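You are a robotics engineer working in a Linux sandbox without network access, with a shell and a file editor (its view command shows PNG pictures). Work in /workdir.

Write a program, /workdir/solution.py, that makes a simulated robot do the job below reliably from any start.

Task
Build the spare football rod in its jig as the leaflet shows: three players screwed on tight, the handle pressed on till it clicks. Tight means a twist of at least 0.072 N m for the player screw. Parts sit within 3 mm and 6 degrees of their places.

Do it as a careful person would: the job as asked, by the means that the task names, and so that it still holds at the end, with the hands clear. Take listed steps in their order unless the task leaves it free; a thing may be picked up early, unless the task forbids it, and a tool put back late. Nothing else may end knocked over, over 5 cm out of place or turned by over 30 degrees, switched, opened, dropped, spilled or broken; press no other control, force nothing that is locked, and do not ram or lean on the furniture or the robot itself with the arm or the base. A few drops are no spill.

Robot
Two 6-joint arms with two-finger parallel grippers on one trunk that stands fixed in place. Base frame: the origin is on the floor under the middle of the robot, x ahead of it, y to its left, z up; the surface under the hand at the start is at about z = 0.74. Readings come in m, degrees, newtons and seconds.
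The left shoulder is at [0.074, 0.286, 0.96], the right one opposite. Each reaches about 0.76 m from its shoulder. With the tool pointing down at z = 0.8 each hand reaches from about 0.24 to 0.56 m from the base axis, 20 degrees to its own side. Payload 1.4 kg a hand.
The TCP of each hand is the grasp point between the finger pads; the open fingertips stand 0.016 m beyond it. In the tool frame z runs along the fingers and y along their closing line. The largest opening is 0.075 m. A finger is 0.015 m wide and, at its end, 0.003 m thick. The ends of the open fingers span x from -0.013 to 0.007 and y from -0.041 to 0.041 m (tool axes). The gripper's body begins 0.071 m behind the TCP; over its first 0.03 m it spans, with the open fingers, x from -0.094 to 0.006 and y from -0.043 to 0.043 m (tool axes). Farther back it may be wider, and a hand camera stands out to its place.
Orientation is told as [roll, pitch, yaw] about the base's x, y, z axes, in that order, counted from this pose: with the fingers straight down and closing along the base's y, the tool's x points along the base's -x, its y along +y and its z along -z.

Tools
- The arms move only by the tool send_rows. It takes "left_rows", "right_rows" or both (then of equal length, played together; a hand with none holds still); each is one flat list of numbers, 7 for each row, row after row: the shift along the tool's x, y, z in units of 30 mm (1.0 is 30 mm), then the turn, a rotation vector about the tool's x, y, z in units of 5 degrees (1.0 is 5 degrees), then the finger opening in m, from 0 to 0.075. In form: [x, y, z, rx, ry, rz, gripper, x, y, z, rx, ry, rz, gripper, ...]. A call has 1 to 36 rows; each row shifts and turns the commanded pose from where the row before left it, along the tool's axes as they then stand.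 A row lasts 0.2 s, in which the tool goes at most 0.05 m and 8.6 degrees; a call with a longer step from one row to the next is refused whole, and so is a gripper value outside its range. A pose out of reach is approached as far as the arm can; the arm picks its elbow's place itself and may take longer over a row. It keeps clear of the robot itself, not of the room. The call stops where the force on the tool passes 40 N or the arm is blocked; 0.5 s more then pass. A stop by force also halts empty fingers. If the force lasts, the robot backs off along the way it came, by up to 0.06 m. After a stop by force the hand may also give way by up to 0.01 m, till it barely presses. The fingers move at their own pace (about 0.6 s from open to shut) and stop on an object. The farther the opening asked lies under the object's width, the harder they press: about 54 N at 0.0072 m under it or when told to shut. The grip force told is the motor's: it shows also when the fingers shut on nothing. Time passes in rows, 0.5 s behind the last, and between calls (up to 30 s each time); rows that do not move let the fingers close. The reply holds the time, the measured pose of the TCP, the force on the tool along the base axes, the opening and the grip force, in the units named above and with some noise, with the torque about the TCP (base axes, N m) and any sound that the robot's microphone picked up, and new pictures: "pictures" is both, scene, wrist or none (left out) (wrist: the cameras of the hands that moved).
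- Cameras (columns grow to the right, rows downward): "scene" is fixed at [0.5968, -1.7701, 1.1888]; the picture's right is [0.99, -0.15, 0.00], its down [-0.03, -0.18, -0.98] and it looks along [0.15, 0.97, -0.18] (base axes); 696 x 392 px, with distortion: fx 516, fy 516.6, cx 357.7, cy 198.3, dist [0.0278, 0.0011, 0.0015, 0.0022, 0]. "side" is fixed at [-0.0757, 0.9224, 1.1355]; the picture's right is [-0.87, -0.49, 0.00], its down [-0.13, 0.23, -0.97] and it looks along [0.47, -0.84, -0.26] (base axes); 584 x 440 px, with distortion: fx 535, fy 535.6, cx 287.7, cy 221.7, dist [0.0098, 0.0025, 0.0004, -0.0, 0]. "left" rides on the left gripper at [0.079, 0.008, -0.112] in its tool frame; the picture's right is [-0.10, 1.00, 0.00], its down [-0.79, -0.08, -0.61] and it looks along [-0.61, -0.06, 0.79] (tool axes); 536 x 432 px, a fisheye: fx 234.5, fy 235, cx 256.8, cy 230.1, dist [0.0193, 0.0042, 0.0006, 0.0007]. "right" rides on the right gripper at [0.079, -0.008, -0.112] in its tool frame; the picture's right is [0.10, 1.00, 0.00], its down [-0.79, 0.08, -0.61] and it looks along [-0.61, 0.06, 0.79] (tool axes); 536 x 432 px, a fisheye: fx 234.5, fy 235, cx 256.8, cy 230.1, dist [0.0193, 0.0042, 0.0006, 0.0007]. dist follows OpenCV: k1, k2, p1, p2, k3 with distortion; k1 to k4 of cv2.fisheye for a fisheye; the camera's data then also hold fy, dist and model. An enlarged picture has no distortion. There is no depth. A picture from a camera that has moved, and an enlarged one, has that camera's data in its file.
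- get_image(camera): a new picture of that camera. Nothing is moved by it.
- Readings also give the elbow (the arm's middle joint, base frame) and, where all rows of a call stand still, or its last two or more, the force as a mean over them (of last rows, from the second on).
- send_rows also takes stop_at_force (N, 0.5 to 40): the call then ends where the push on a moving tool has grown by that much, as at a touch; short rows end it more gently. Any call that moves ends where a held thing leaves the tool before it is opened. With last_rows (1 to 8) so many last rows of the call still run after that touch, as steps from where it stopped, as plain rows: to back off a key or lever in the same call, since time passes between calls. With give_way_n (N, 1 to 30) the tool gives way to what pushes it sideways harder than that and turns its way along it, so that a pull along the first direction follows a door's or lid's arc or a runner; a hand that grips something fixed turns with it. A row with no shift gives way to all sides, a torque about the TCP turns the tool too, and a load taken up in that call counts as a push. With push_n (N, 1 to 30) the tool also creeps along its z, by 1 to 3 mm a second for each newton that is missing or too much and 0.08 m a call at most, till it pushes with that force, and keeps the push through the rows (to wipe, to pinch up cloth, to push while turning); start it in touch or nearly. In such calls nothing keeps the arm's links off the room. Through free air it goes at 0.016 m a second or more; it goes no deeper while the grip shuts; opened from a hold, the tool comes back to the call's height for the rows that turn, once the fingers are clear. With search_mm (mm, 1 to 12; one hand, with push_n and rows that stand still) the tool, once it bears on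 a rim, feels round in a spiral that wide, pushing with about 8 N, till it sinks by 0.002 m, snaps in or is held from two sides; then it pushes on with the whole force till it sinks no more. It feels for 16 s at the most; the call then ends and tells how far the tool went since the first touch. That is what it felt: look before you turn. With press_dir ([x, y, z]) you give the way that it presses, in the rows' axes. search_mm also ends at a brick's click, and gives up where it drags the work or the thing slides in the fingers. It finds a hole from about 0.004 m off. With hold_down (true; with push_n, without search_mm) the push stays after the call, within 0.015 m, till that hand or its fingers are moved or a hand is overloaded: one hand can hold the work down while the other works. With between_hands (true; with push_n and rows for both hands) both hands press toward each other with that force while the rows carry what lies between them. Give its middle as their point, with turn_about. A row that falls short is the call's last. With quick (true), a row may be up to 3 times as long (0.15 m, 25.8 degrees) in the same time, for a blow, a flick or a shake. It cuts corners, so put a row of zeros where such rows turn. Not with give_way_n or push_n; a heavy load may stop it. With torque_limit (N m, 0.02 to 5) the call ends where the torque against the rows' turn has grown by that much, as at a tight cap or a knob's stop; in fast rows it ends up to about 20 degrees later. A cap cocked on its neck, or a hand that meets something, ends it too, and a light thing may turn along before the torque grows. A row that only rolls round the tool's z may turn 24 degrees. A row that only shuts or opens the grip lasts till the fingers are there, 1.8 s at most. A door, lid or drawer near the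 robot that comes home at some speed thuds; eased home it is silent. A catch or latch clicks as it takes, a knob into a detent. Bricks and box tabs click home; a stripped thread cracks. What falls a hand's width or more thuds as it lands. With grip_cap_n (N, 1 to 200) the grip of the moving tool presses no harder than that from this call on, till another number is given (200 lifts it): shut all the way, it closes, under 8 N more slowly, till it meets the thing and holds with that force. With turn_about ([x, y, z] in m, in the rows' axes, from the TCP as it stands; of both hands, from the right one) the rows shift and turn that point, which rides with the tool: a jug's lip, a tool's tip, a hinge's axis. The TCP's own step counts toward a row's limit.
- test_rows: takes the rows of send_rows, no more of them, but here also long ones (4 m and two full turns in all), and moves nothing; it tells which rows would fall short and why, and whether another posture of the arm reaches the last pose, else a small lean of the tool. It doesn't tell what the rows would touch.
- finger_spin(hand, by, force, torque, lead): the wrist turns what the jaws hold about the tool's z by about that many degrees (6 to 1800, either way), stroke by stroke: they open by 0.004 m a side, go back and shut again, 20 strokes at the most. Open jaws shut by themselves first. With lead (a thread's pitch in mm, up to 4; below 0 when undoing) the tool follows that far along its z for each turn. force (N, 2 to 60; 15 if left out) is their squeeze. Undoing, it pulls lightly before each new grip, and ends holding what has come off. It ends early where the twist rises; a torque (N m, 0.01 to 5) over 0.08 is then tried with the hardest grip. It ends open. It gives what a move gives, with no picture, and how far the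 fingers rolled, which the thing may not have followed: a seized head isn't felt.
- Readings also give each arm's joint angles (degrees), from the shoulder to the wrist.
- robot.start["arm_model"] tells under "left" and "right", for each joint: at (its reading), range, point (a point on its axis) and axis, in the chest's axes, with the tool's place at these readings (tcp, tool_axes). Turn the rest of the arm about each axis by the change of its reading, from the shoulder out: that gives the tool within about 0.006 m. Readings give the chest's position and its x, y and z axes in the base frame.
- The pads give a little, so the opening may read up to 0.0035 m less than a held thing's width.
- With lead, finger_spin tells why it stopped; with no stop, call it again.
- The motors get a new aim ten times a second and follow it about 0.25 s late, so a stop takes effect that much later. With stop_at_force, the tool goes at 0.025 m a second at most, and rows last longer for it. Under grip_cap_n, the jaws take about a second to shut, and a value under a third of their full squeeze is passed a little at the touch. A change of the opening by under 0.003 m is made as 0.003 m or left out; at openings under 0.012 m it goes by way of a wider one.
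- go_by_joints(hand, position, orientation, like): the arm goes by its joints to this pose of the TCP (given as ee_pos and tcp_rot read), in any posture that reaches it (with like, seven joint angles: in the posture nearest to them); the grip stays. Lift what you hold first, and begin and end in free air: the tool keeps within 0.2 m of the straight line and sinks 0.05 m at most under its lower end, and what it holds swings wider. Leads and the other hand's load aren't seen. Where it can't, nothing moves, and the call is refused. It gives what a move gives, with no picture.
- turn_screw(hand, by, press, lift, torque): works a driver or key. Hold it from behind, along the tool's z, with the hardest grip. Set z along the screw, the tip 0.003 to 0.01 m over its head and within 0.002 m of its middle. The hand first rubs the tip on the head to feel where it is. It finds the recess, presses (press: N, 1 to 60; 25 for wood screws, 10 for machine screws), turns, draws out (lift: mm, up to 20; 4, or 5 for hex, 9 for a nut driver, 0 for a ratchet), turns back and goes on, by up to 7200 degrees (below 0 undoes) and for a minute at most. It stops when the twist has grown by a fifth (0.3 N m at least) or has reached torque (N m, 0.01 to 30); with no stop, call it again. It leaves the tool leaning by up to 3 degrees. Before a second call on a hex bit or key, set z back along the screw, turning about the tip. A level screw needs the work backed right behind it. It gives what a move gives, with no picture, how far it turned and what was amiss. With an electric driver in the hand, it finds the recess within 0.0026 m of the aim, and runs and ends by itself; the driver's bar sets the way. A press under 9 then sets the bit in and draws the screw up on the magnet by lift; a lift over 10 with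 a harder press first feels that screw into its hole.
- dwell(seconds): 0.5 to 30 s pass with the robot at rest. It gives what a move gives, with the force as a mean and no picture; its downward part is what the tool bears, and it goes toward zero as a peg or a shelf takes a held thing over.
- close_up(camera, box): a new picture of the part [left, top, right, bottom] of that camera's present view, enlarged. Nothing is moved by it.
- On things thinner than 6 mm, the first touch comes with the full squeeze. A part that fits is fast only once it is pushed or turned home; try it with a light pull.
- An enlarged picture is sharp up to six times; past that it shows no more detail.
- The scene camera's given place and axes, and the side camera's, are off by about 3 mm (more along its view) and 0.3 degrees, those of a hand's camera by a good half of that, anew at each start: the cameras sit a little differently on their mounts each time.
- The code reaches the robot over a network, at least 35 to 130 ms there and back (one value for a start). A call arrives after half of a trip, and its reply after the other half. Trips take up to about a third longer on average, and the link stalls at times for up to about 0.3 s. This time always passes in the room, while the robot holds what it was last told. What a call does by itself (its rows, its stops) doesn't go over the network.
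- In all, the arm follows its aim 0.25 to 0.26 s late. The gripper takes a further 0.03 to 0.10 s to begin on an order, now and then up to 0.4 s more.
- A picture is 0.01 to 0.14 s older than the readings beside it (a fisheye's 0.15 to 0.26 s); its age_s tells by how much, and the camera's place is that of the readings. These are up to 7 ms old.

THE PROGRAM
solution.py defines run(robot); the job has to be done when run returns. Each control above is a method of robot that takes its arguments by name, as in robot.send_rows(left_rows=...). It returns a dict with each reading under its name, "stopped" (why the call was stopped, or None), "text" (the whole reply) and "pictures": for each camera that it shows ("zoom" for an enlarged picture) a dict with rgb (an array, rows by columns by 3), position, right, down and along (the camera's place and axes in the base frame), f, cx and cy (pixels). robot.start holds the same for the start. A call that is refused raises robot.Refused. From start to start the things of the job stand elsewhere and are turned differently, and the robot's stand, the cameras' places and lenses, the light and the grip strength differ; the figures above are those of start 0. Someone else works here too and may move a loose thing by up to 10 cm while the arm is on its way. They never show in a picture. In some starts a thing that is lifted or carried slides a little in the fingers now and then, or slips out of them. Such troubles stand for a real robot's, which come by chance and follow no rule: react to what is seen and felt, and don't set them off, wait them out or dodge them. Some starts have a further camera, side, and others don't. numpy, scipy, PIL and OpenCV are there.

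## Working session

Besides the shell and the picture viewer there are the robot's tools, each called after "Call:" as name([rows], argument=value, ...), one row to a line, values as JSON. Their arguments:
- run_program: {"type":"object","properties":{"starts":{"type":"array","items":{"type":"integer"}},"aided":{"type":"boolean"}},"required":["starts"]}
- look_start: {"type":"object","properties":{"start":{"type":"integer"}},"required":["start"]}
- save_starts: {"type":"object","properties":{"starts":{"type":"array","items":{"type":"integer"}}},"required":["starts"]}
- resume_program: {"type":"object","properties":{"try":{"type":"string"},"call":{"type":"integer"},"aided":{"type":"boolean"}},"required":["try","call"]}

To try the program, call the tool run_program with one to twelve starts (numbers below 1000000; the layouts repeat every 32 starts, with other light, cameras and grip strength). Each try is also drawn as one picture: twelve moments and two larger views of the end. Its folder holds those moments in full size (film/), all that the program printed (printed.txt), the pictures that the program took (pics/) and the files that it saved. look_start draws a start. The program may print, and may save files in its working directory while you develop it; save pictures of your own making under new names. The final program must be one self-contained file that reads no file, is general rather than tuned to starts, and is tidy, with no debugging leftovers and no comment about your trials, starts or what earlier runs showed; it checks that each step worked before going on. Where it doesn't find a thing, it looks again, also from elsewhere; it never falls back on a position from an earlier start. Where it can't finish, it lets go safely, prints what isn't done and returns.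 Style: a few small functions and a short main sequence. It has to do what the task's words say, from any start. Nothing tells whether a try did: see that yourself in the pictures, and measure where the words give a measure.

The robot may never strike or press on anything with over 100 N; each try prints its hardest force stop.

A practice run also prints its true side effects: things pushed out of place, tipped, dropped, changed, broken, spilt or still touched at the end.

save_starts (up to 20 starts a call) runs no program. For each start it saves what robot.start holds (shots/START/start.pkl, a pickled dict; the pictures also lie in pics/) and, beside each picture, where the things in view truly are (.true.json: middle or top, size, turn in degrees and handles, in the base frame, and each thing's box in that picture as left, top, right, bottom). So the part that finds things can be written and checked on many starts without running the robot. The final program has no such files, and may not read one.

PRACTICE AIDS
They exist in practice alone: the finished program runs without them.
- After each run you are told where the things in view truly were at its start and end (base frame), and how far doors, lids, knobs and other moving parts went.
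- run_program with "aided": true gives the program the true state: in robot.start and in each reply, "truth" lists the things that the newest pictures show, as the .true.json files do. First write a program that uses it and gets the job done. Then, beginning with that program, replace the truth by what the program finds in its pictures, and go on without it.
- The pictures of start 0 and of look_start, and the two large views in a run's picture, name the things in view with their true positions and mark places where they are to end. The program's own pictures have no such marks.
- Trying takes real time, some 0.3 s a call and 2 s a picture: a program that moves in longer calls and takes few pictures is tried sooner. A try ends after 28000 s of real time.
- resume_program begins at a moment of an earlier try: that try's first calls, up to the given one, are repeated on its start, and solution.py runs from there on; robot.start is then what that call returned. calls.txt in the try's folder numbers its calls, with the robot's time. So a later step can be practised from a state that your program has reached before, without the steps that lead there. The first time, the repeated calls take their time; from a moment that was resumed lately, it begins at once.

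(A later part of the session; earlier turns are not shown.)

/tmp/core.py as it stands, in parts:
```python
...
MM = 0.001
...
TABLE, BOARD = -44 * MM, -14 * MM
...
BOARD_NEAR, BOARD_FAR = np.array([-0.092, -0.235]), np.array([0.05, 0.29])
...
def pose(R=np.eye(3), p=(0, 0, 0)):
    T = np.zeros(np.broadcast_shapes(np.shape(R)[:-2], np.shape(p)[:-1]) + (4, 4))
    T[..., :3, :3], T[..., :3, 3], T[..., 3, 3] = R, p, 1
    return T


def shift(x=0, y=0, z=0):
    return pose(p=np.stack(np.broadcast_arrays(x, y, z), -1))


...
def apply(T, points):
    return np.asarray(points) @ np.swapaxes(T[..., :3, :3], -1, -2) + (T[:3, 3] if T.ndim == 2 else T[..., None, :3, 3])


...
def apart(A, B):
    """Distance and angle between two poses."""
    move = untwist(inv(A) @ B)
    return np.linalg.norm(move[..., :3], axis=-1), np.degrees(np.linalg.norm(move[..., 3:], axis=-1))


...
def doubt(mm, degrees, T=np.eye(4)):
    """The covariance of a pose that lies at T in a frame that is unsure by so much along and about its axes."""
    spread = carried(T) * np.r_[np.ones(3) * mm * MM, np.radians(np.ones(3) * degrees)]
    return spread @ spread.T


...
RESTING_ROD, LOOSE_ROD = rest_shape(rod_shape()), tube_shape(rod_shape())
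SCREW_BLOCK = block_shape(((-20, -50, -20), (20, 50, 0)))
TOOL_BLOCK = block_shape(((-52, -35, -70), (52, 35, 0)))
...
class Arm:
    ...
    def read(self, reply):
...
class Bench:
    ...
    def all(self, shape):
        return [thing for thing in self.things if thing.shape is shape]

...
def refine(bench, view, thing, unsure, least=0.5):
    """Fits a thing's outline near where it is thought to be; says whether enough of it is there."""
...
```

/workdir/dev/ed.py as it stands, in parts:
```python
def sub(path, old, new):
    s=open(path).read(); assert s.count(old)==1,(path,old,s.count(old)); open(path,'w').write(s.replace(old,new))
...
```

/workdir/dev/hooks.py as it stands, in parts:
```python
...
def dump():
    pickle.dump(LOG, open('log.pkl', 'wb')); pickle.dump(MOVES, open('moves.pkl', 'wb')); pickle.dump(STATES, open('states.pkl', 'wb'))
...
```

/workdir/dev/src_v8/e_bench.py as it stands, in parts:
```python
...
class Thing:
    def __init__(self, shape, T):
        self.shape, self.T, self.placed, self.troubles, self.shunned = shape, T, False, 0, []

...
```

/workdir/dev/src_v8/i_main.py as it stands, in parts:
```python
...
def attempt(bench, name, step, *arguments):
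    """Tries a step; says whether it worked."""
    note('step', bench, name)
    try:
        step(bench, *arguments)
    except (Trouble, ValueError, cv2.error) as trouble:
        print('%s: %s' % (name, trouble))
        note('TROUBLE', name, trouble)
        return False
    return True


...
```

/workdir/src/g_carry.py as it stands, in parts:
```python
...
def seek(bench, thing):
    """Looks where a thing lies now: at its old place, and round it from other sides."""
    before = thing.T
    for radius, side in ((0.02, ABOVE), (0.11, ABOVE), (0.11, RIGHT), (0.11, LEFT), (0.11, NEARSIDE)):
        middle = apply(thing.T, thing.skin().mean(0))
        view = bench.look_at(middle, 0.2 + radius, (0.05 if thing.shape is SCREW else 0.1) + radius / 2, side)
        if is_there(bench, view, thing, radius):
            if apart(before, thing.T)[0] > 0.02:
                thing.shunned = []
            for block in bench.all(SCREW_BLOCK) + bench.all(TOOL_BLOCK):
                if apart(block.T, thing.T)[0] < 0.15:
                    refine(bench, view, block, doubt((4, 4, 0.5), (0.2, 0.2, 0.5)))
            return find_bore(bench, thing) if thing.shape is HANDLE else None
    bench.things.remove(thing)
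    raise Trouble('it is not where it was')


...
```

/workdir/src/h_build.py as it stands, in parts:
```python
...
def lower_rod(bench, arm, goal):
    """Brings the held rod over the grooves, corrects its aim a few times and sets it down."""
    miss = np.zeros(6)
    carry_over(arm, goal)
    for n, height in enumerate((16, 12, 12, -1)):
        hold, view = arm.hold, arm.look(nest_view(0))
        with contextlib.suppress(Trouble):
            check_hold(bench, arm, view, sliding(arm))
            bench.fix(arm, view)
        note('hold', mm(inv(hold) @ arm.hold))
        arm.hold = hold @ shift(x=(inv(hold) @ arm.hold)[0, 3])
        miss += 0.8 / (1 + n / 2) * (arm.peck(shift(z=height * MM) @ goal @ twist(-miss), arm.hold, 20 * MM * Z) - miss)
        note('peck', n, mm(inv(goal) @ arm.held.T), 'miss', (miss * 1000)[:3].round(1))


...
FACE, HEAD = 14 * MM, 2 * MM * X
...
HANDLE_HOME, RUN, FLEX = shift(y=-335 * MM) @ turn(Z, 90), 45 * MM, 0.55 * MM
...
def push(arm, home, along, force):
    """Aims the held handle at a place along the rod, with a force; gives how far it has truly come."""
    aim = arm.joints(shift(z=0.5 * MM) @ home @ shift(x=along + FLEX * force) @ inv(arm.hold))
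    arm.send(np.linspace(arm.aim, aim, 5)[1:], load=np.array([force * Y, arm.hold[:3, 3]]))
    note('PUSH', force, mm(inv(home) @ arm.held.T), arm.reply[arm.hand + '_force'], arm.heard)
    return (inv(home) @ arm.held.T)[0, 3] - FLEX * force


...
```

```bash
cd /workdir; cat > /tmp/ed3.py <<'E'
exec(open('/workdir/dev/ed.py').read())
sub('src/g_carry.py', """            for block in bench.all(SCREW_BLOCK) + bench.all(TOOL_BLOCK):
                if apart(block.T, thing.T)[0] < 0.15:
                    refine(bench, view, block, doubt((4, 4, 0.5), (0.2, 0.2, 0.5)))
""", """            blocks = [block for block in bench.all(SCREW_BLOCK) + bench.all(TOOL_BLOCK) if apart(block.T, thing.T)[0] < 0.15]
            for other in blocks + (bench.all(RESTING_ROD) if thing.troubles else []):
                refine(bench, view, other, doubt((4, 4, 0.5), (0.2, 0.2, 0.5)))
""")
E
python3 /tmp/ed3.py; cp -r src dev/src_v9; sed -n '217,$p' src/h_build.py
```

```text
        arm.glide(shift(y=sway * MM) @ over, step=0.002)
        note('sway', sway, mm(shift(y=-y, z=-FACE) @ arm.tool @ tip))
        if depth(arm, tip) > 10 * MM:
            arm.glide(shift(z=-6 * MM) @ over, step=0.002)
            note('deep', mm(shift(y=-y, z=-FACE) @ arm.tool @ tip))
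            break
    return depth(arm, tip) > 13 * MM


def check_screw(bench, arm, y, pivot):
    """Sees how the screw sits in the hand, in which it may have swung by some degrees; gives the view."""
    view = arm.look(np.vstack([around(Thing(FRONT, shift(y=y))), arm.held.T[:3, 3]]))
    check_hold(bench, arm, View(view.lens, view.eye), doubt((pivot / 3, 0.7, pivot / 6), (0.1, pivot, 2)))
    note('hold', '%.1f' % slant(arm), place_text(arm.hold))
    return view


def find_tip(arm, view):
    """Learns how far the held screw has swung from where its steel ends, over the player's blue."""
    angles = np.arange(-20, 20.1, 0.25)
    holds = swung(arm, angles)
    line = apply(holds, np.outer(np.arange(25.25, 34, 0.5), MM * X)) + 1.85 * MM * np.cross(Y, holds[:, None, :3, 0])
    steel = sample(cv2.GaussianBlur(view.rgb, (0, 0), 1.5), view.project(apply(arm.tool, line))) @ STEEL
    step = steel[:, :12].mean(1) - steel[:, 12:].mean(1) - 1.2 * np.abs(angles)
    note('scan', step.argmax() / 4 - 20, step.max().round())
    if step.max() > 25:
        arm.hold = holds[step.argmax()]
        arm.carry()


def over_hole(bench, arm, y, least):
    """Brings a held screw to where its tip shows on a player's hole, 15 mm over it; gives its turn, as an index to the goals."""
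    goals = screw_goals(y, max(least - slant(arm), 0))
    tools = goals @ inv(arm.hold)
    k = np.argmin(strain(arm, Relief(bench.but(arm.held)), shift(z=0.003) @ tools, arm.width) + np.abs(goals[:, 1, 2]))
    ray = apply(tools[k], CAMERA) - (0, y, FACE)
    bench.travel(arm, arm.joints(pose(p=0.015 * ray / ray[2]) @ tools[k]))
    return k


def enter(bench, arm, y, least):
    """Sets a held screw's tip down by its hole again and again, each time with a better aim, till it sinks in."""
    screw, mouth, miss, touching = arm.held, shift(y=y, z=FACE), np.zeros(6), False
    k = over_hole(bench, arm, y, least)
    for n in range(14):
        view = check_screw(bench, arm, y, 2 if n else 6)
        find_tip(arm, view)
        if not max(least - 15, -8) < slant(arm) < 45:
            raise Trouble('it has swung in the fingers')
        off = player_seen(bench, arm, view, y, screw)
        point, eye = apply(inv(off), [apply(screw.T, 31 * MM * X), view.eye[:3, 3]])
        if touching:
            point += (point - eye) * (FACE - point[2]) / (point - eye)[2]
        goal = screw_goals(y, max(least - slant(arm), 0))[k]
        tip = pose((arm.hold @ inv(goal))[:3, :3], apply(inv(arm.tool), point))
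        aim = mouth @ twist(-miss * FLAT) @ shift(*bench.rng.normal(size=2) * n * 0.06 * MM, z=(3 if n == 0 else -6) * MM)
        note('tip', ((point - mouth[:3, 3]) / MM).round(1))
        miss += max(0.6 / (1 + n / 2), 0.3) * (arm.peck(aim, tip, 16 * MM * Z) - miss)
        note('peck', n, mm(inv(mouth) @ arm.tool @ tip), 'miss', (miss * 1000)[:3].round(1))
        touching = n > 0 and depth(arm, tip) < 3 * MM
        if depth(arm, tip) > 3 * MM:
            before = slant(arm)
            if sink(arm, tip, y - (off @ mouth)[1, 3] + y):
                check_screw(bench, arm, y, 4)
                if abs(slant(arm) - before) < 12:
                    return
            arm.rise(15 * MM * Z, step=0.004)
    raise Trouble('it did not go in')


def head_height(bench, arm, screw, y):
    """Looks at an upright screw. Gives how far its head stands over the player, or None if it does not show,
    and whether the player lies flat in its nest."""
    view = arm.look(np.vstack([around(Thing(FRONT, shift(y=y))), (0, y, 0.035)]))
    off = player_seen(bench, arm, view, y, screw)
    flat = np.abs(apply(off, [(-0.06, y, 0), (0, y, 0)])[:, 2]).max() < 2 * MM
    others = [Thing(shape, off @ T) for shape, T in ((FRONT, shift(y=y)), (BACK, shift(y=y)), (ROD, ROD_HOME))]
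    for higher in (0, 6, 12, -5):
        guess = off @ shift(z=higher * MM) @ screw.T
        seen, share, _ = fit(view, SCREW, guess, doubt((2, 0.15, 0.15), (0.1, 0.5, 0.5)), others)
        note('refine', view, screw, seen, share)
        if share > 0.55:
            screw.T = inv(off) @ guess @ shift(x=(inv(guess) @ seen)[0, 3])
            return screw.T[2, 3] - 4 * MM - FACE, flat
    return None, flat


def set_screw(bench, y):
    least = {arm: least_tilt(bench, arm, y) for arm in bench.arms}
    arm, _ = fetch(bench, SCREW, screw_goals(y, max(min(least.values()) + 2, 24)))
    screw = arm.held
    note('least', list(least.values()), arm.hand)
    swing(bench, arm, y, max(least[arm], 20))
    enter(bench, arm, y, least[arm])
    screw.placed, screw.turned = True, 0
    let_go(arm, shift(y=y, z=FACE + STANDOUT + 4 * MM) @ turn(Y, 90))
    gap, _ = head_height(bench, arm, screw, y)
    note('END gap', gap)
    if gap is None:
        screw.T, screw.placed = shift(y=y, z=BOARD - TABLE) @ LOOKS[SCREW][0], False
        raise Trouble('no screw stands in the hole')


def on_head(y, gap, yaw, tilt):
    """The tool's pose with its fingertips round the head of a screw that stands so far out, their lower corners off the player."""
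    aside = max(min(tilt / 6, 3.5) * MM - gap / 2, 0)
    lowest = (6 * MM - aside) * np.sin(np.radians(tilt)) + np.clip(gap - 0.5 * MM, 0, 1.5 * MM)
    return hand_at((0, y, FACE + max(gap - MM, MM, lowest)), yaw, tilt) @ shift(x=-aside)


def plan_stroke(bench, y):
    """The arm, the tilt and the headings, clockwise, of a long and upright stroke round a screw."""
    relief, yaws, best = Relief(bench.things), np.arange(150, -151, -5.0), []
    for arm, tilt in itertools.product(bench.arms, range(10, 41, 5)):
        q = np.array([arm.joints(on_head(y, gap, yaws, tilt)) for gap in (3 * MM, 25 * MM)])
        fine = (relief.admits(arm, q, 20 * MM, relief.tight - 0.02) & (spare(q) > 9)).all(0)
        ends = np.flatnonzero(np.diff(np.r_[0, fine, 0])).reshape(-1, 2)
        spans = [yaws[a + max(b - a - 31, 0) // 2:b][:31] for a, b in ends if b - a > 5]
        best += [(np.log(len(span)) - tilt / 30, arm, tilt, span) for span in spans]
    if not best:
        raise Trouble('no hand can turn it')
    return max(best, key=lambda b: b[0])[1:]


def stroke(arm, way, hard, torque):
    """Grips a screw's head and turns it along a way, pressing it down a little. Gives the degrees that it has followed,
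    and whether its twist reached the torque."""
    arm.grip(0 if hard else 5.5 * MM)
    start, stop = arm.tool, ''
    if not 6 * MM < arm.width < 10 * MM:
        return 0, False
    arm.load = np.array([-3 * Z, TIP * Z])
    try:
        arm.sweep(arm.joints(way), torque_limit=torque)
    except Trouble as trouble:
        stop = str(trouble)
        if 'torque' not in stop and 'left the tool' not in stop:
            raise
    finally:
        arm.load = np.zeros((2, 3))
    return apart(start, arm.tool)[1] * (0.5 if 'left the tool' in stop else 1), 'torque' in stop


def hover_back(arm, y, gap, yaws, tilt):
    """Lets go of a screw's head and turns back over it to the first heading."""
    arm.grip(arm.wide)
    back = yaws[np.argmin(apart(on_head(y, gap, yaws, tilt), arm.tool)[1])::-2]
    arm.follow(arm.joints(shift(z=0.012) @ on_head(y, gap, np.r_[back, yaws[0]], tilt)))


def tighten(bench, y):
    """Turns a screw in by its head, stroke by stroke, till it lies on the player and has twice borne the twist.
    Once it should be tight by the count of its turns, the strokes are short, so as to spare the thread."""
    screw, borne = min(bench.all(SCREW), key=lambda screw: abs(screw.T[1, 3] - y)), 0
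    arm, tilt, yaws = plan_stroke(bench, y)
    bench.travel(arm, arm.joints(on_head(y, 0.025, yaws[0], tilt)))
    arm.wide, gap = 20 * MM, screw.T[2, 3] - 4 * MM - FACE
    arm.grip(arm.wide)
    for _ in range(40):
        seen, flat = head_height(bench, arm, screw, y)
        gap += 0 if seen is None else 0.6 * (seen - gap)
        screw.T[2, 3] = FACE + 4 * MM + gap
        due = STANDOUT / PITCH * 360 + SNUG - screw.turned
        if borne >= (2 if flat and due < 30 and gap < 2 * MM else 4):
            note('TIGHT', seen, flat, due)
            return let_go(arm)
        part, torque = yaws[:max(int(due / 5), 5) + 1], float(np.clip(TWIST + 0.0006 * due, 0.1, TWIST))
        arm.land(on_head(y, gap, yaws[0], tilt), 1.2 * MM)
        turned, tight = stroke(arm, on_head(y, gap, part, tilt), due < 5 * len(yaws) + SNUG or gap < 0.4 * MM, torque)
        note('STROKE', arm.hand, tilt, yaws[0], part[-1], 'gap %.2f' % (gap * 1000), seen, arm.width, arm.reply[arm.hand + '_grip_force'], torque, tight, round(screw.turned + turned), arm.heard)
        screw.turned += turned
        gap, borne = max(gap - turned / 360 * PITCH, 0), (borne + 1) * tight
        hover_back(arm, y, gap, yaws, tilt)
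    raise Trouble('it did not get tight')


# ---------------------------------------------------------------- the handle

HANDLE_HOME, RUN, FLEX = shift(y=-335 * MM) @ turn(Z, 90), 45 * MM, 0.55 * MM


def handle_goals():
    """The handle just before the rod's end, on one or another of its flats."""
    return HANDLE_HOME @ shift(x=-RUN - 4 * MM) @ turn(X, np.array([0, 45, -45.0]))


def sight(bench, arm):
    """Sees how the handle sits in the hand and where the rod's end is; gives the view."""
    view = arm.look(np.vstack([round_about(-0.275 * Y, 0.012), apply(arm.held.T, round_about(0.04 * X, 0.02))]))
    check_hold(bench, arm, view, doubt((2, 0.5, 1.5), (1, 2, 1)))
    arm.fix(view, [arm.held], ROD_END)
    return view


def line_up(bench, arm, goal):
    miss = np.zeros(6)
    for n in range(10):
        sight(bench, arm)
        mouth = apply(inv(goal) @ arm.held.T, 0.05 * X)
        note('line', n, mm(inv(goal) @ arm.held.T), (mouth / MM).round(1), place_text(arm.hold))
        if n > 1 and np.linalg.norm(mouth[1:]) < 0.9 * MM:
            return
        miss += max(0.7 / (1 + n / 2), 0.3) * (arm.peck(goal @ twist(-miss), arm.hold, 20 * MM * Z) - miss)


def push(arm, home, along, force):
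    """Aims the held handle at a place along the rod, with a force; gives how far it has truly come."""
    aim = arm.joints(shift(z=0.5 * MM) @ home @ shift(x=along + FLEX * force) @ inv(arm.hold))
    arm.send(np.linspace(arm.aim, aim, 5)[1:], load=np.array([force * Y, arm.hold[:3, 3]]))
    note('PUSH', force, mm(inv(home) @ arm.held.T), arm.reply[arm.hand + '_force'], arm.heard)
    return (inv(home) @ arm.held.T)[0, 3] - FLEX * force


def slide_on(arm, home):
    """Pushes the handle along the rod, harder where it sticks, till it clicks; says whether it did."""
    along, force, arm.heard = -RUN - 4 * MM, 0, ''
    while force <= (8 if along < 10 * MM - RUN else 30):
        before, along = along, push(arm, home, min(along + 3 * MM, 2 * MM), force)
        if 'snap' in arm.heard:
            break
        force = force + 2 if along - before < 1.5 * MM else max(force - 2, 2)
    push(arm, home, along, 0)
    return 'snap' in arm.heard


def press_handle(bench):
    arm, goal = fetch(bench, HANDLE, handle_goals())
    handle, home = arm.held, goal @ shift(x=RUN + 4 * MM)
    bench.travel(arm, arm.joints(shift(z=0.02) @ goal @ inv(arm.hold)))
    if shows_bore(bench, sight(bench, arm), handle, handle.T) is False:
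        raise Trouble('its closed end faces the rod')
    for _ in range(4):
        line_up(bench, arm, goal)
        if slide_on(arm, home):
            handle.placed = True
            return let_go(arm, home)
        arm.glide(goal @ inv(arm.hold), step=0.004)
    raise Trouble('it did not click')
```

```bash
cd /workdir; sed -n 1,30p src/a_geometry.py; grep -n "note(" src/*.py | grep -v -E "^[^:]+:[0-9]+: *note\(" ; awk 'length > 130 {n++} length > 140 {m++} END {print n, m}' src/*.py; python3 -m pyflakes --version; python3 -m black --version; python3 -m pycodestyle --version
```

```text
"""Builds the spare football rod in its jig: back halves, rod, front halves, screws, handle.

Everything is placed in the jig's frame: the origin lies on the rod's line in the middle nest,
x points to the players' heads, y along the rod to the stop and z up. Lengths are in m and angles
in degrees, but shapes are written in mm. Parts are found by fitting their outlines to the hand
cameras' pictures; the jig's outline tells each arm where it truly is.
"""
import collections
import contextlib
import copy
import itertools
import time

import cv2
import numpy as np
from scipy.spatial.transform import Rotation

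MM = 0.001
X, Y, Z = np.eye(3)
DOWN = np.diag([-1.0, 1.0, -1.0])
TABLE, BOARD = -44 * MM, -14 * MM
NEAR, FAR = np.array([-0.22, -0.63]), np.array([0.3, 0.53])
BOARD_NEAR, BOARD_FAR = np.array([-0.092, -0.235]), np.array([0.05, 0.29])
NESTS = (190 * MM, 0.0, -190 * MM)


class Trouble(Exception):
    """A step did not work."""
32 11
python3.13: No module named pyflakes
python3.13: No module named black
python3.13: No module named pycodestyle
```

```bash
cd /workdir; cat > strip.py <<'E'
import ast, glob, re, sys
text = ''.join(open(p).read() for p in sorted(glob.glob('/workdir/src/*.py')))
text = ''.join(l for l in text.splitlines(True) if not re.match(r'\s*note\(', l))
tree = ast.parse(text)
open(sys.argv[1] if len(sys.argv) > 1 else '/workdir/final.py', 'w').write(text)
loads = {n.id for n in ast.walk(tree) if isinstance(n, ast.Name) and isinstance(n.ctx, ast.Load)} | {n.attr for n in ast.walk(tree) if isinstance(n, ast.Attribute) and isinstance(n.ctx, ast.Load)}
for n in ast.walk(tree):
    if isinstance(n, (ast.FunctionDef, ast.ClassDef)) and n.name not in loads and not n.name.startswith('__') and n.name != 'run': print('unused def', n.name)
    if isinstance(n, ast.Attribute) and isinstance(n.ctx, ast.Store) and n.attr not in loads: print('unused attr', n.attr)
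    if isinstance(n, ast.FunctionDef):
        used = {m.id for m in ast.walk(n) if isinstance(m, ast.Name) and isinstance(m.ctx, ast.Load)}
        made = {m.id for m in ast.walk(n) if isinstance(m, ast.Name) and isinstance(m.ctx, ast.Store)} | {a.arg for a in n.args.args}
        if made - used - {'_', 'self'}: print('unused in', n.name, made - used - {'_', 'self'})
for n in tree.body:
    if isinstance(n, ast.Assign):
        for m in ast.walk(n):
            if isinstance(m, ast.Name) and isinstance(m.ctx, ast.Store) and m.id not in loads and m.id != '_': print('unused global', m.id)
import builtins
made = {m.id for m in ast.walk(tree) if isinstance(m, ast.Name) and isinstance(m.ctx, ast.Store)} | {a.arg for a in ast.walk(tree) if isinstance(a, ast.arg)} | {n.name for n in ast.walk(tree) if isinstance(n, (ast.FunctionDef, ast.ClassDef, ast.ExceptHandler))} | {(a.asname or a.name) for a in ast.walk(tree) if isinstance(a, ast.alias)}
print('undefined', {n.id for n in ast.walk(tree) if isinstance(n, ast.Name)} - made - set(dir(builtins)))
lines = text.splitlines(); print(len(lines), 'lines; >120:', sum(len(l) > 120 for l in lines), '>130:', sum(len(l) > 130 for l in lines))
E
python3 strip.py; grep -n '' src/*.py | grep -v 'note(' | awk -F: '{l=$0; sub(/^[^:]*:[^:]*:/,"",l); if (length(l)>130) print $1":"$2":"l}'
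```

```text
undefined set()
2093 lines; >120: 81 >130: 30
src/b_vision.py:81:        return self.free[np.clip(pixels[..., 1], 0, rows - 1).astype(int), np.clip(pixels[..., 0], 0, columns - 1).astype(int)] > 0
src/c_shapes.py:172:WRIST = np.vstack([grid((-0.094, -0.048, -0.105), (0.006, 0.048, -0.071), 0.034), grid((-0.08, -0.038, -0.2), (-0.008, 0.038, -0.13), 0.038),
src/d_arm.py:201:        """Brings the tool to T, within the tolerance if a few tries do it; with `touch`, its fingertips feel for the table there."""
src/d_arm.py:205:            miss += gain * learnt * (self.peck(T @ tip @ twist(-miss) @ shift(z=-5 * MM * touch), tip, 20 * MM * upward(T)) - miss)
src/e_bench.py:47:        parts = [(over, finger(side, opening[:, None, None], part)) for over, part in ((heights, BLADE), (over_shanks, SHANK)) for side in (1, -1)]
src/e_bench.py:50:        room += [self.room(self.wide, apply(link, part) + arm.error[BASE]) for link, part in zip(chain[2:], (FOREARM, WRIST_MOTOR))]
src/e_bench.py:99:                way = np.vstack([np.linspace(a, b, int(np.abs((b - a) / STRIDE).max()) + 2)[1:] for a, b in zip(corners, corners[1:])])
src/e_bench.py:124:                cost += np.clip(-3000 * relief.room(heights, np.where(sight[..., 2:] > point[2] + 0.018, sight, sight[:, :1])), 0, 25)
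src/f_find.py:19:        wood = (wood - cv2.GaussianBlur(wood * seen, (0, 0), 8) / (cv2.GaussianBlur(seen * np.float32(1), (0, 0), 8) + 1e-3)) * seen
src/f_find.py:59:    SCREWDRIVER: (lying(15), (18,), [('red', -60, 65, 24, -0.3), ('red', -48, -26, 15, 1), ('red', 34, 54, 10, 1), ('rough', 62, 150, 3, 1)]),
src/f_find.py:60:    SCREW_BLOCK: (lying(20), (20,), [('wood', -30, 30, 60, -0.4), ('wood', -20, 20, 50, 1), ('rough', -23, 23, 53, 3), ('rough', -17, 17, 47, 0)]),
src/f_find.py:93:    plans = {mark: plan_of(views, mark, low - reach * step, high + reach * step, heights, step, hidden, floor) for mark in {p[0] for p in patches}}
src/f_find.py:100:            paint[mark] += (weight - paint[mark]) * np.clip(0.5 + np.minimum(np.minimum(x - a, b - x), w - np.abs(y)) * MM / step, 0, 1)
src/f_find.py:101:        score = sum(cv2.matchTemplate(plans[mark], paint[mark], cv2.TM_CCORR) for mark in plans) / sum(p[p > 0].sum() for p in paint.values())
src/f_find.py:160:    place, small, hidden = thing.T @ inv(LOOKS[thing.shape][0]), thing.shape is SCREW, bench.but(thing, bench.unseen) + list(others)
src/f_find.py:200:    places = spot(views, RESTING_ROD, np.array([0.05, -0.15]), np.array([0.25, 0.25]), bench.things, np.arange(75, 105, 0.5), count=4)
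src/f_find.py:259:    places = [place for headings in ((0,), (90,), range(0, 180, 3)) for place in spot(views, shape, NEAR, FAR, bench.things, headings, count=3)]
src/f_find.py:272:                found += [(score - 0.3 * any(apart(screw.T, place)[0] < 0.03 for place in bench.doubtful), screw)] if score else []
src/g_carry.py:71:         RESTING_ROD: Grips(RESTING_ROD, rod_grips()), SCREW: Grips(SCREW, screw_grips(), used=ALONG_SCREW), HANDLE: handle_grips()}
src/g_carry.py:88:    x, y, yaw = np.meshgrid(np.arange(NEAR[0] + 0.03, 0.1, 0.025), np.arange(NEAR[1] + 0.1, FAR[1] - 0.08, 0.03), np.arange(0, 360, 30.0))
src/g_carry.py:116:            legs.append((pairs, np.array([strain(arms[k], then, places @ grips.shut[n], grips.openings[n]) + leg[k, n] for k, n in pairs])))
src/g_carry.py:146:    return min(away, key=lambda thing: (away[thing] > 0.045, plan(bench, thing, goals)[0] + 10 * away[thing] + 3 * thing.troubles))
src/g_carry.py:301:        starts = pose(p=middle * (1, 1, 0) + np.outer(rear - brow - 3 * MM, way) + np.outer(floor - blade[..., 2].min(1), Z)) @ hands
src/g_carry.py:360:        cost = strain(arm, relief, tilted @ inv(arm.hold), arm.wide) + 20 * apart(places, thing.T)[0] + bench.rng.random(len(places))
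src/h_build.py:146:    return next((tilt for tilt in range(6, 40, 2) if strain(arm, relief, screw_goals(y, tilt) @ ALONG_SCREW, 8 * MM).min() < 3), 40)
src/h_build.py:164:    return shift(BOARD_FAR[0] + out * MM, y, BOARD + np.minimum(29 * np.cos(np.maximum(lean, 0)) - 8, 19) * MM) @ pose(p=-apply(hands, [apply(arm.hold, HEAD)])[..., 0, :]) @ hands
src/h_build.py:172:    cost = sum(strain(arm, relief, tools, arm.width) for tools in (starts, ends)) + 10 * np.abs(ys - y) + np.abs(slant(arm) - tilts - 15) / 5
src/h_build.py:173:    cost += 50 * (relief.room(relief.easy, apply(starts @ arm.hold, screw.skin()) + round_about(0, 0.002)[:, None, None]).min(0) < 0)
src/h_build.py:199:    T, share, _ = fit(view, FRONT, shift(y=y), doubt((1, 1 if screw.placed else 6, 0.5), (0.5, 0.5, 1)) * (1 if sure else 4), [screw])
src/h_build.py:321:    """The tool's pose with its fingertips round the head of a screw that stands so far out, their lower corners off the player."""
```

```bash
cd /workdir; cat > /tmp/ed4.py <<'E'
exec(open('/workdir/dev/ed.py').read())
sub('src/e_bench.py', "self.shape, self.T, self.placed, self.troubles, self.shunned = shape, T, False, 0, []", "self.shape, self.T, self.placed, self.turned, self.troubles, self.shunned = shape, T, False, 0, 0, []")
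sub('src/i_main.py', "(Trouble, ValueError, cv2.error)", "(Trouble, ValueError, LookupError, cv2.error)")
sub('src/h_build.py', """    while force <= (8 if along < 10 * MM - RUN else 30):
        before, along = along, push(arm, home, min(along + 3 * MM, 2 * MM), force)
        if 'snap' in arm.heard:
            break
        force = force + 2 if along - before < 1.5 * MM else max(force - 2, 2)
    push(arm, home, along, 0)
""", """    with contextlib.suppress(Trouble):
        while 'snap' not in arm.heard and force <= (8 if along < 10 * MM - RUN else 30):
            before, along = along, push(arm, home, min(along + 3 * MM, 2 * MM), force)
            force = force + 2 if along - before < 1.5 * MM else max(force - 2, 2)
        push(arm, home, along, 0)
""")
sub('src/h_build.py', """    return shift(BOARD_FAR[0] + out * MM, y, BOARD + np.minimum(29 * np.cos(np.maximum(lean, 0)) - 8, 19) * MM) @ pose(p=-apply(hands, [apply(arm.hold, HEAD)])[..., 0, :]) @ hands
""", """    up = np.minimum(29 * np.cos(np.maximum(lean, 0)) - 8, 19)
    head = apply(hands, [apply(arm.hold, HEAD)])[..., 0, :]
    return shift(BOARD_FAR[0] + out * MM, y, BOARD + up * MM) @ pose(p=-head) @ hands
""")
E
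python3 /tmp/ed4.py
cat > wrap.py <<'E'
"""Wraps lines over 120 columns without changing the syntax tree."""
import ast, io, sys, textwrap, tokenize
W = 120
def norm(text):
    tree = ast.parse(text)
    for n in ast.walk(tree):
        if isinstance(n, ast.Expr) and isinstance(n.value, ast.Constant) and isinstance(n.value.value, str): n.value.value = ' '.join(n.value.value.split())
    return ast.dump(tree)
RANK = {',': 0, 'for': -1, 'if': 0, 'else': 0, 'or': 0, 'and': 0.5, '&': 1, '+': 1.5, '-': 1.5, '/': 2.5, '*': 2.5, '@': 2.5, '<': 1, '>': 1}
def step(text):
    lines = text.splitlines(True); stack = []; prev = None; cands = []; first = None; eq = None
    for tok in tokenize.generate_tokens(io.StringIO(text).readline):
        row, col = tok.start
        if tok.type == tokenize.STRING and tok.string.startswith('"""') and any(len(l) > W + 1 for l in lines[row - 1:tok.end[0]]):
            body = textwrap.fill(' '.join(tok.string.split()), W, initial_indent=' ' * col, subsequent_indent=' ' * col)
            return ''.join(lines[:row - 1]) + body + '\n' + ''.join(lines[tok.end[0]:])
        line = lines[row - 1] if row <= len(lines) else ''
        if tok.type in (tokenize.INDENT, tokenize.DEDENT): continue
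        if first is None: first = tok
        if not stack and eq is None and (tok.string in ('=', '+=', '-=') or tok is first and tok.string in ('return', 'if', 'yield')): eq = tok
        if len(line) > W + 1 and prev and prev.start[0] == row:
            binary = prev.type in (tokenize.NAME, tokenize.NUMBER, tokenize.STRING) or prev.string in ')]}'
            key = ',' if prev.string == ',' else tok.string if tok.string in RANK and tok.string != ',' and binary and line[col - 1] == ' ' else None
            if key and (stack or eq and eq is not prev and eq.start[0] == row):
                indent = stack[-1] if stack else eq.end[1] + 2
                rest = len(line.rstrip()) - col + indent + (not stack)
                if col <= W - (not stack) and indent < col - 6:
                    cands.append((6 * len(stack) + 2.5 * RANK[key] + 40 * (rest > W) + abs(col - rest) / 12 + indent / 10 + 3 * (not stack), col, indent, bool(stack)))
        if tok.type in (tokenize.NEWLINE, tokenize.NL):
            if cands:
                _, c, indent, inside = min(cands); head, tail = line[:c].rstrip(), line[c:].rstrip()
                if not inside:
                    head = head[:eq.end[1] + 1] + '(' + head[eq.end[1] + 1:]; tail = tail[:-1] + '):' if tail.endswith(':') else tail + ')'
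                    indent += 4 * (eq.string == 'if')
                return ''.join(lines[:row - 1]) + head + '\n' + ' ' * indent + tail + '\n' + ''.join(lines[row:])
            if tok.type == tokenize.NEWLINE or not stack: first = eq = None
        if tok.string in ('(', '[', '{'): stack.append(tok.end[1])
        if tok.string in (')', ']', '}'): stack.pop()
        prev = tok
text = old = open(sys.argv[1]).read()
while (new := step(text)): text = new
assert norm(text) == norm(old)
open(sys.argv[1], 'w').write(text)
print([(k + 1, len(l)) for k, l in enumerate(text.splitlines()) if len(l) > W])
E
python3 strip.py; cp final.py /tmp/before.py; python3 wrap.py final.py; diff /tmp/before.py final.py | grep '^>' | cut -c3- | head -190
```

```text
undefined set()
2094 lines; >120: 80 >130: 29
[]
LINKS = ((Z, (0, 0, 0)), (Y, (0.02, 0, 0)), (Y, (0, 0, UPPER)),
         (Y, (-0.06, 0, 0.245)), (-X, (0, 0, 0.074)), (Z, (0, 0, 0)))
        self.rows = np.vstack([self.rows,
                               np.hstack([np.broadcast_to(c, (len(points), np.shape(c)[-1])) for c in columns])])
        self.add(centre + radius * out, np.cross(normal, out), normal,
                 unit(normal + 0.01 * out) if hole else out, 0, tone)
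        return self.free[np.clip(pixels[..., 1], 0, rows - 1).astype(int),
                         np.clip(pixels[..., 0], 0, columns - 1).astype(int)] > 0
        keep[keep] = ~behind(apply(inv(place) @ T, points[keep]),
                             apply(inv(place), view.eye[:3, 3]), other.solids, -0.5 * MM)
    """The rod, from its middle hole, with the plain end to x. It mirrors the room: only its holes and its ring show
    well."""
UNSEEN = block_shape(((-300, -750, 0), (250, 650, 40)),
                     ((230, -750, 0), (400, 650, 270)), ((0, -560, 0), (130, -400, 235)))
FINGER = np.array([(x, y, z)
                   for z, back, thick in ((16, -6, 3), (-12, -34, 6.5), (-35, -63, 15), (-44, -94, 19), (-71, -94, 30))
    points = np.array(list(itertools.product(*(np.linspace(a, b, int(np.ceil((b - a) / step)) + 1)
                                               for a, b in zip(low, high)))))
    return np.array([(x, y, z * MM) for z, b, t in zip(heights, back, thick)
                     for x in np.linspace(6 * MM, b, 4) for y in (0, t)])
WRIST = np.vstack([grid((-0.094, -0.048, -0.105), (0.006, 0.048, -0.071), 0.034),
                   grid((-0.08, -0.038, -0.2), (-0.008, 0.038, -0.13), 0.038),
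        self.error = np.r_[np.subtract(SHOULDERS[hand], (0.5, 0.15, 0.74 - TABLE)),
                           np.zeros(6), 0.15, 0.5, 0.8, np.zeros(12)]
        """The rows that lead the commanded pose through these poses. The robot rounds each; the next makes up for
        it."""
        """Commands joint angles, one after the other, ahead by as much as the joints yield to the load, which changes
        evenly."""
            if (apart(self.command, commands)[0].max() > 0.03
                    and 'fall short' in self.call('test_rows', **order)['text']):
        """Goes on from the first of these readings without a jerk: a joint's lead fades as the joint slows down to turn
        back."""
        """Backs off and comes afresh, always in the same manner, so that the frame at `hold` on the tool misses the
        goal by much the same each time; gives that miss. The first joint is too coarse for small steps: the wrist
        stands in."""
        """Brings the tool to T, within the tolerance if a few tries do it; with `touch`, its fingertips feel for the
        table there."""
            miss += gain * learnt * (self.peck(T @ tip @ twist(-miss) @ shift(z=-5 * MM * touch),
                                               tip, 20 * MM * upward(T)) - miss)
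        """Whether the arm is in reach and clear at each of these readings; the fingertips and their load keep over
        `heights`."""
        parts = [(over, finger(side, opening[:, None, None], part))
                 for over, part in ((heights, BLADE), (over_shanks, SHANK)) for side in (1, -1)]
        room += [self.room(self.wide, apply(link, part) + arm.error[BASE])
                 for link, part in zip(chain[2:], (FOREARM, WRIST_MOTOR))]
                way = np.vstack([np.linspace(a, b, int(np.abs((b - a) / STRIDE).max()) + 2)[1:]
                                 for a, b in zip(corners, corners[1:])])
                cost += np.clip(-3000 * relief.room(heights, np.where(sight[..., 2:] > point[2] + 0.018,
                                                                      sight, sight[:, :1])), 0, 25)
        wood = (wood - cv2.GaussianBlur(wood * seen, (0, 0), 8)
                / (cv2.GaussianBlur(seen * np.float32(1), (0, 0), 8) + 1e-3)) * seen
    return dict(blue=ramp(-warm, 0.3, 0.55), wood=ramp(warm, 0.07, 0.16) * (1 - red),
                orange=ramp(warm, 0.45, 0.65) * (1 - red),
    SCREWDRIVER: (lying(15), (18,), [('red', -60, 65, 24, -0.3), ('red', -48, -26, 15, 1),
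                                     ('red', 34, 54, 10, 1), ('rough', 62, 150, 3, 1)]),
    SCREW_BLOCK: (lying(20), (20,), [('wood', -30, 30, 60, -0.4), ('wood', -20, 20, 50, 1),
                                     ('rough', -23, 23, 53, 3), ('rough', -17, 17, 47, 0)]),
        (-21, 22, 11, -0.8), (-21, 22, 8, -0.5), (-21, 22, 6.5, -0.3), (-18, 19, 5, 0), (-29, -19, 5, -1),
                                                                                           (20, 30, 5, -1),
ROUGHLY = {BACK: doubt((3, 3, 1.5), (1, 1, 5)), FRONT: doubt((3, 3, 1.5), (1, 1, 5)),
           HANDLE: doubt((3, 3, 1.5), (10, 1, 5)),
        seen = np.all([bare.sees(p) for p in pixels],
                      0) / ((x - view.eye[0, 3]) ** 2 + (y - view.eye[1, 3]) ** 2 + 0.01) ** 2
    """The likeliest places of a thing that lies on the floor between two corners, with their scores (1 is a full
    match)."""
    plans = {mark: plan_of(views, mark, low - reach * step, high + reach * step, heights, step, hidden, floor)
             for mark in {p[0] for p in patches}}
            paint[mark] += ((weight - paint[mark])
                            * np.clip(0.5 + np.minimum(np.minimum(x - a, b - x), w - np.abs(y)) * MM / step, 0, 1))
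        score = sum(cv2.matchTemplate(plans[mark], paint[mark], cv2.TM_CCORR)
                    for mark in plans) / sum(p[p > 0].sum() for p in paint.values())
        cv2.fillConvexPoly(best, cv2.convexHull(((apply(place, corners)[:, 1::-1] - low[::-1])
                                                 / step).astype(np.int32)), -1)
    """Whether the end that a handle at T turns to x has the bore, which is shaded unevenly; None if that end does not
    show."""
    if (unit(view.eye[:3, 3] - face[0, 0]) @ T[:3, 0] > 0.3
            and view.without(bench.but(handle, bench.unseen)).sees(pixels).all()):
    """Looks at an end of the handle to learn which way round it lies; if neither shows, the way to the rod will
    tell."""
    """Seeks a thing within the radius of where it was, on the table or on the board; gives its score, or 0 if it is not
    there."""
    place, small, hidden = (thing.T @ inv(LOOKS[thing.shape][0]), thing.shape is SCREW,
                            bench.but(thing, bench.unseen) + list(others))
    places = spot(views, RESTING_ROD, np.array([0.05, -0.15]), np.array([0.25, 0.25]),
                  bench.things, np.arange(75, 105, 0.5), count=4)
        (_, T), = spot(views, LEAFLET, np.array([rod.T[0, 3] + 0.025, -0.2]),
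                       np.array([0.3, 0.16]), bench.things, range(-16, 17))
              spot(views, LOOSE_ROD, np.array([-0.15, -0.1]),
                   np.array([0.25, 0.2]), (), np.arange(80, 100, 0.5), floor=floor)]
    share, T = max((fit_through(views, LOOSE_ROD, T, doubt(4, (0.1, 1, 1)), bench.but(rod)) for T in places),
                   key=lambda f: f[0])
    places = [place for headings in ((0,), (90,), range(0, 180, 3))
              for place in spot(views, shape, NEAR, FAR, bench.things, headings, count=3)]
    """Looks closely at each place that may hold a screw, and keeps the likeliest; one that gave trouble counts for
    less."""
                found += ([(score - 0.3 * any(apart(screw.T, place)[0] < 0.03 for place in bench.doubtful), screw)]
                          if score else [])
        cost = (abs(tilt - tilts[0]) / 10 + abs(lean) / 3 + abs(skew) / 5
                + (gap < 10) * 2 + (not fine) * 2 + (width < 6) * 2)
        yield (hand_at(tip, yaw + skew, tilt, lean), hand_at(tip, yaw, tilt, lean),
               width * MM, min(opening, 75) * MM, cost, fine)
    for tilt, lean, depth in itertools.product((0, -10, 10, 20, 30, 40), range(-50, 51, 5),
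                                               (8, 6.5, 5, 3.5, 2, 0.5, -1, -2.5)):
    tilts, across, leans = ((0, -20, -10, 10, 20, 30, 35, 40, 45, 50),
                            ((0, 180), (0, 15, -15, 30, -30, 45, -45)), (0, 10, -10))
    for x, thickness, yaws, skews, leans in ((5, 9, *across, leans),
                                             (13, 5, *across, leans + (20, -20)), (24, 5, *across, leans),
         RESTING_ROD: Grips(RESTING_ROD, rod_grips()),
         SCREW: Grips(SCREW, screw_grips(), used=ALONG_SCREW), HANDLE: handle_grips()}
    x, y, yaw = np.meshgrid(np.arange(NEAR[0] + 0.03, 0.1, 0.025),
                            np.arange(NEAR[1] + 0.1, FAR[1] - 0.08, 0.03), np.arange(0, 360, 30.0))
    """Chooses a thing's next move: to one of its goals, or else to a place on the table from which it can be taken to
    one. `later` are things that will be in the way by then. Gives the cost, arm, grip, place and whether it is a
    goal."""
            legs.append((pairs, np.array([strain(arms[k], then, places @ grips.shut[n], grips.openings[n]) + leg[k, n]
                                          for k, n in pairs])))
    doubtful = [thing for thing in bench.loose(shape) if thing.troubles > 2
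                and (shape is SCREW or thing.T[2, 3] < -0.02)]
    return min(away, key=lambda thing: (away[thing] > 0.045,
                                        plan(bench, thing, goals)[0] + 10 * away[thing] + 3 * thing.troubles))
        near = (turned < 90
                and refine(bench, view, thing, doubt((5, 5, 0.1), (0.1, 0.1, 4), shift(x=-15 * MM)), least=0.64))
            blocks = [block for block in bench.all(SCREW_BLOCK) + bench.all(TOOL_BLOCK)
                      if apart(block.T, thing.T)[0] < 0.15]
    """Chooses how the shut fingers can push a thing, with as steep a face as may be: the arm, its first pose and the
    way."""
    yaw, tilt, lean = (a.ravel()
                       for a in np.meshgrid(np.arange(0, 360, 15.0), np.arange(-25, 51, 7.5), np.arange(-55, 56, 5.0)))
        starts = pose(p=middle * (1, 1, 0) + np.outer(rear - brow - 3 * MM, way)
                      + np.outer(floor - blade[..., 2].min(1), Z)) @ hands
    """Takes a thing up. If the hand can then bring it to one of its goals, gives that arm and goal; else lays it
    handier."""
        cost = (strain(arm, relief, tilted @ inv(arm.hold), arm.wide)
                + 20 * apart(places, thing.T)[0] + bench.rng.random(len(places)))
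    return relief.room(relief.wide, apply(thing.T, thing.skin())
                       + round_about(0, 0.012)[:, None] + 0.015 * Z).min() < -0.01
    for shape, goals in ((FRONT, shift(y=np.array(NESTS))),
                         (SCREW, screw_goals(NESTS[2], 30)), (HANDLE, handle_goals())):
    """Takes the rod up, with a grip that rolls its holes as far up as one grip can on the way to the grooves; gives the
    arm. A rod that lies where no grip gets at it is pushed out for the next try."""
    """A screw that stands over a player's hole, turned this way and that, with its tip leaning away from the hand's
    camera."""
    return next((tilt for tilt in range(6, 40, 2)
                 if strain(arm, relief, screw_goals(y, tilt) @ ALONG_SCREW, 8 * MM).min() < 3), 40)
    """Pushes a held screw against the board's far edge, so that it swings between the pads till its slant is nearly
    `steep`."""
    cost = (sum(strain(arm, relief, tools, arm.width) for tools in (starts, ends))
            + 10 * np.abs(ys - y) + np.abs(slant(arm) - tilts - 15) / 5)
    cost += 50 * (relief.room(relief.easy, apply(starts @ arm.hold, screw.skin())
                              + round_about(0, 0.002)[:, None, None]).min(0) < 0)
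    """Where a player shows in the view, as against its nest. A front that has been pushed off its place has to be set
    again."""
    T, share, _ = fit(view, FRONT, shift(y=y),
                      doubt((1, 1 if screw.placed else 6, 0.5), (0.5, 0.5, 1)) * (1 if sure else 4), [screw])
    """Brings a held screw to where its tip shows on a player's hole, 15 mm over it; gives its turn, as an index to the
    goals."""
        aim = mouth @ twist(-miss * FLAT) @ shift(*bench.rng.normal(size=2) * n * 0.06 * MM,
                                                  z=(3 if n == 0 else -6) * MM)
    """The tool's pose with its fingertips round the head of a screw that stands so far out, their lower corners off the
    player."""
```

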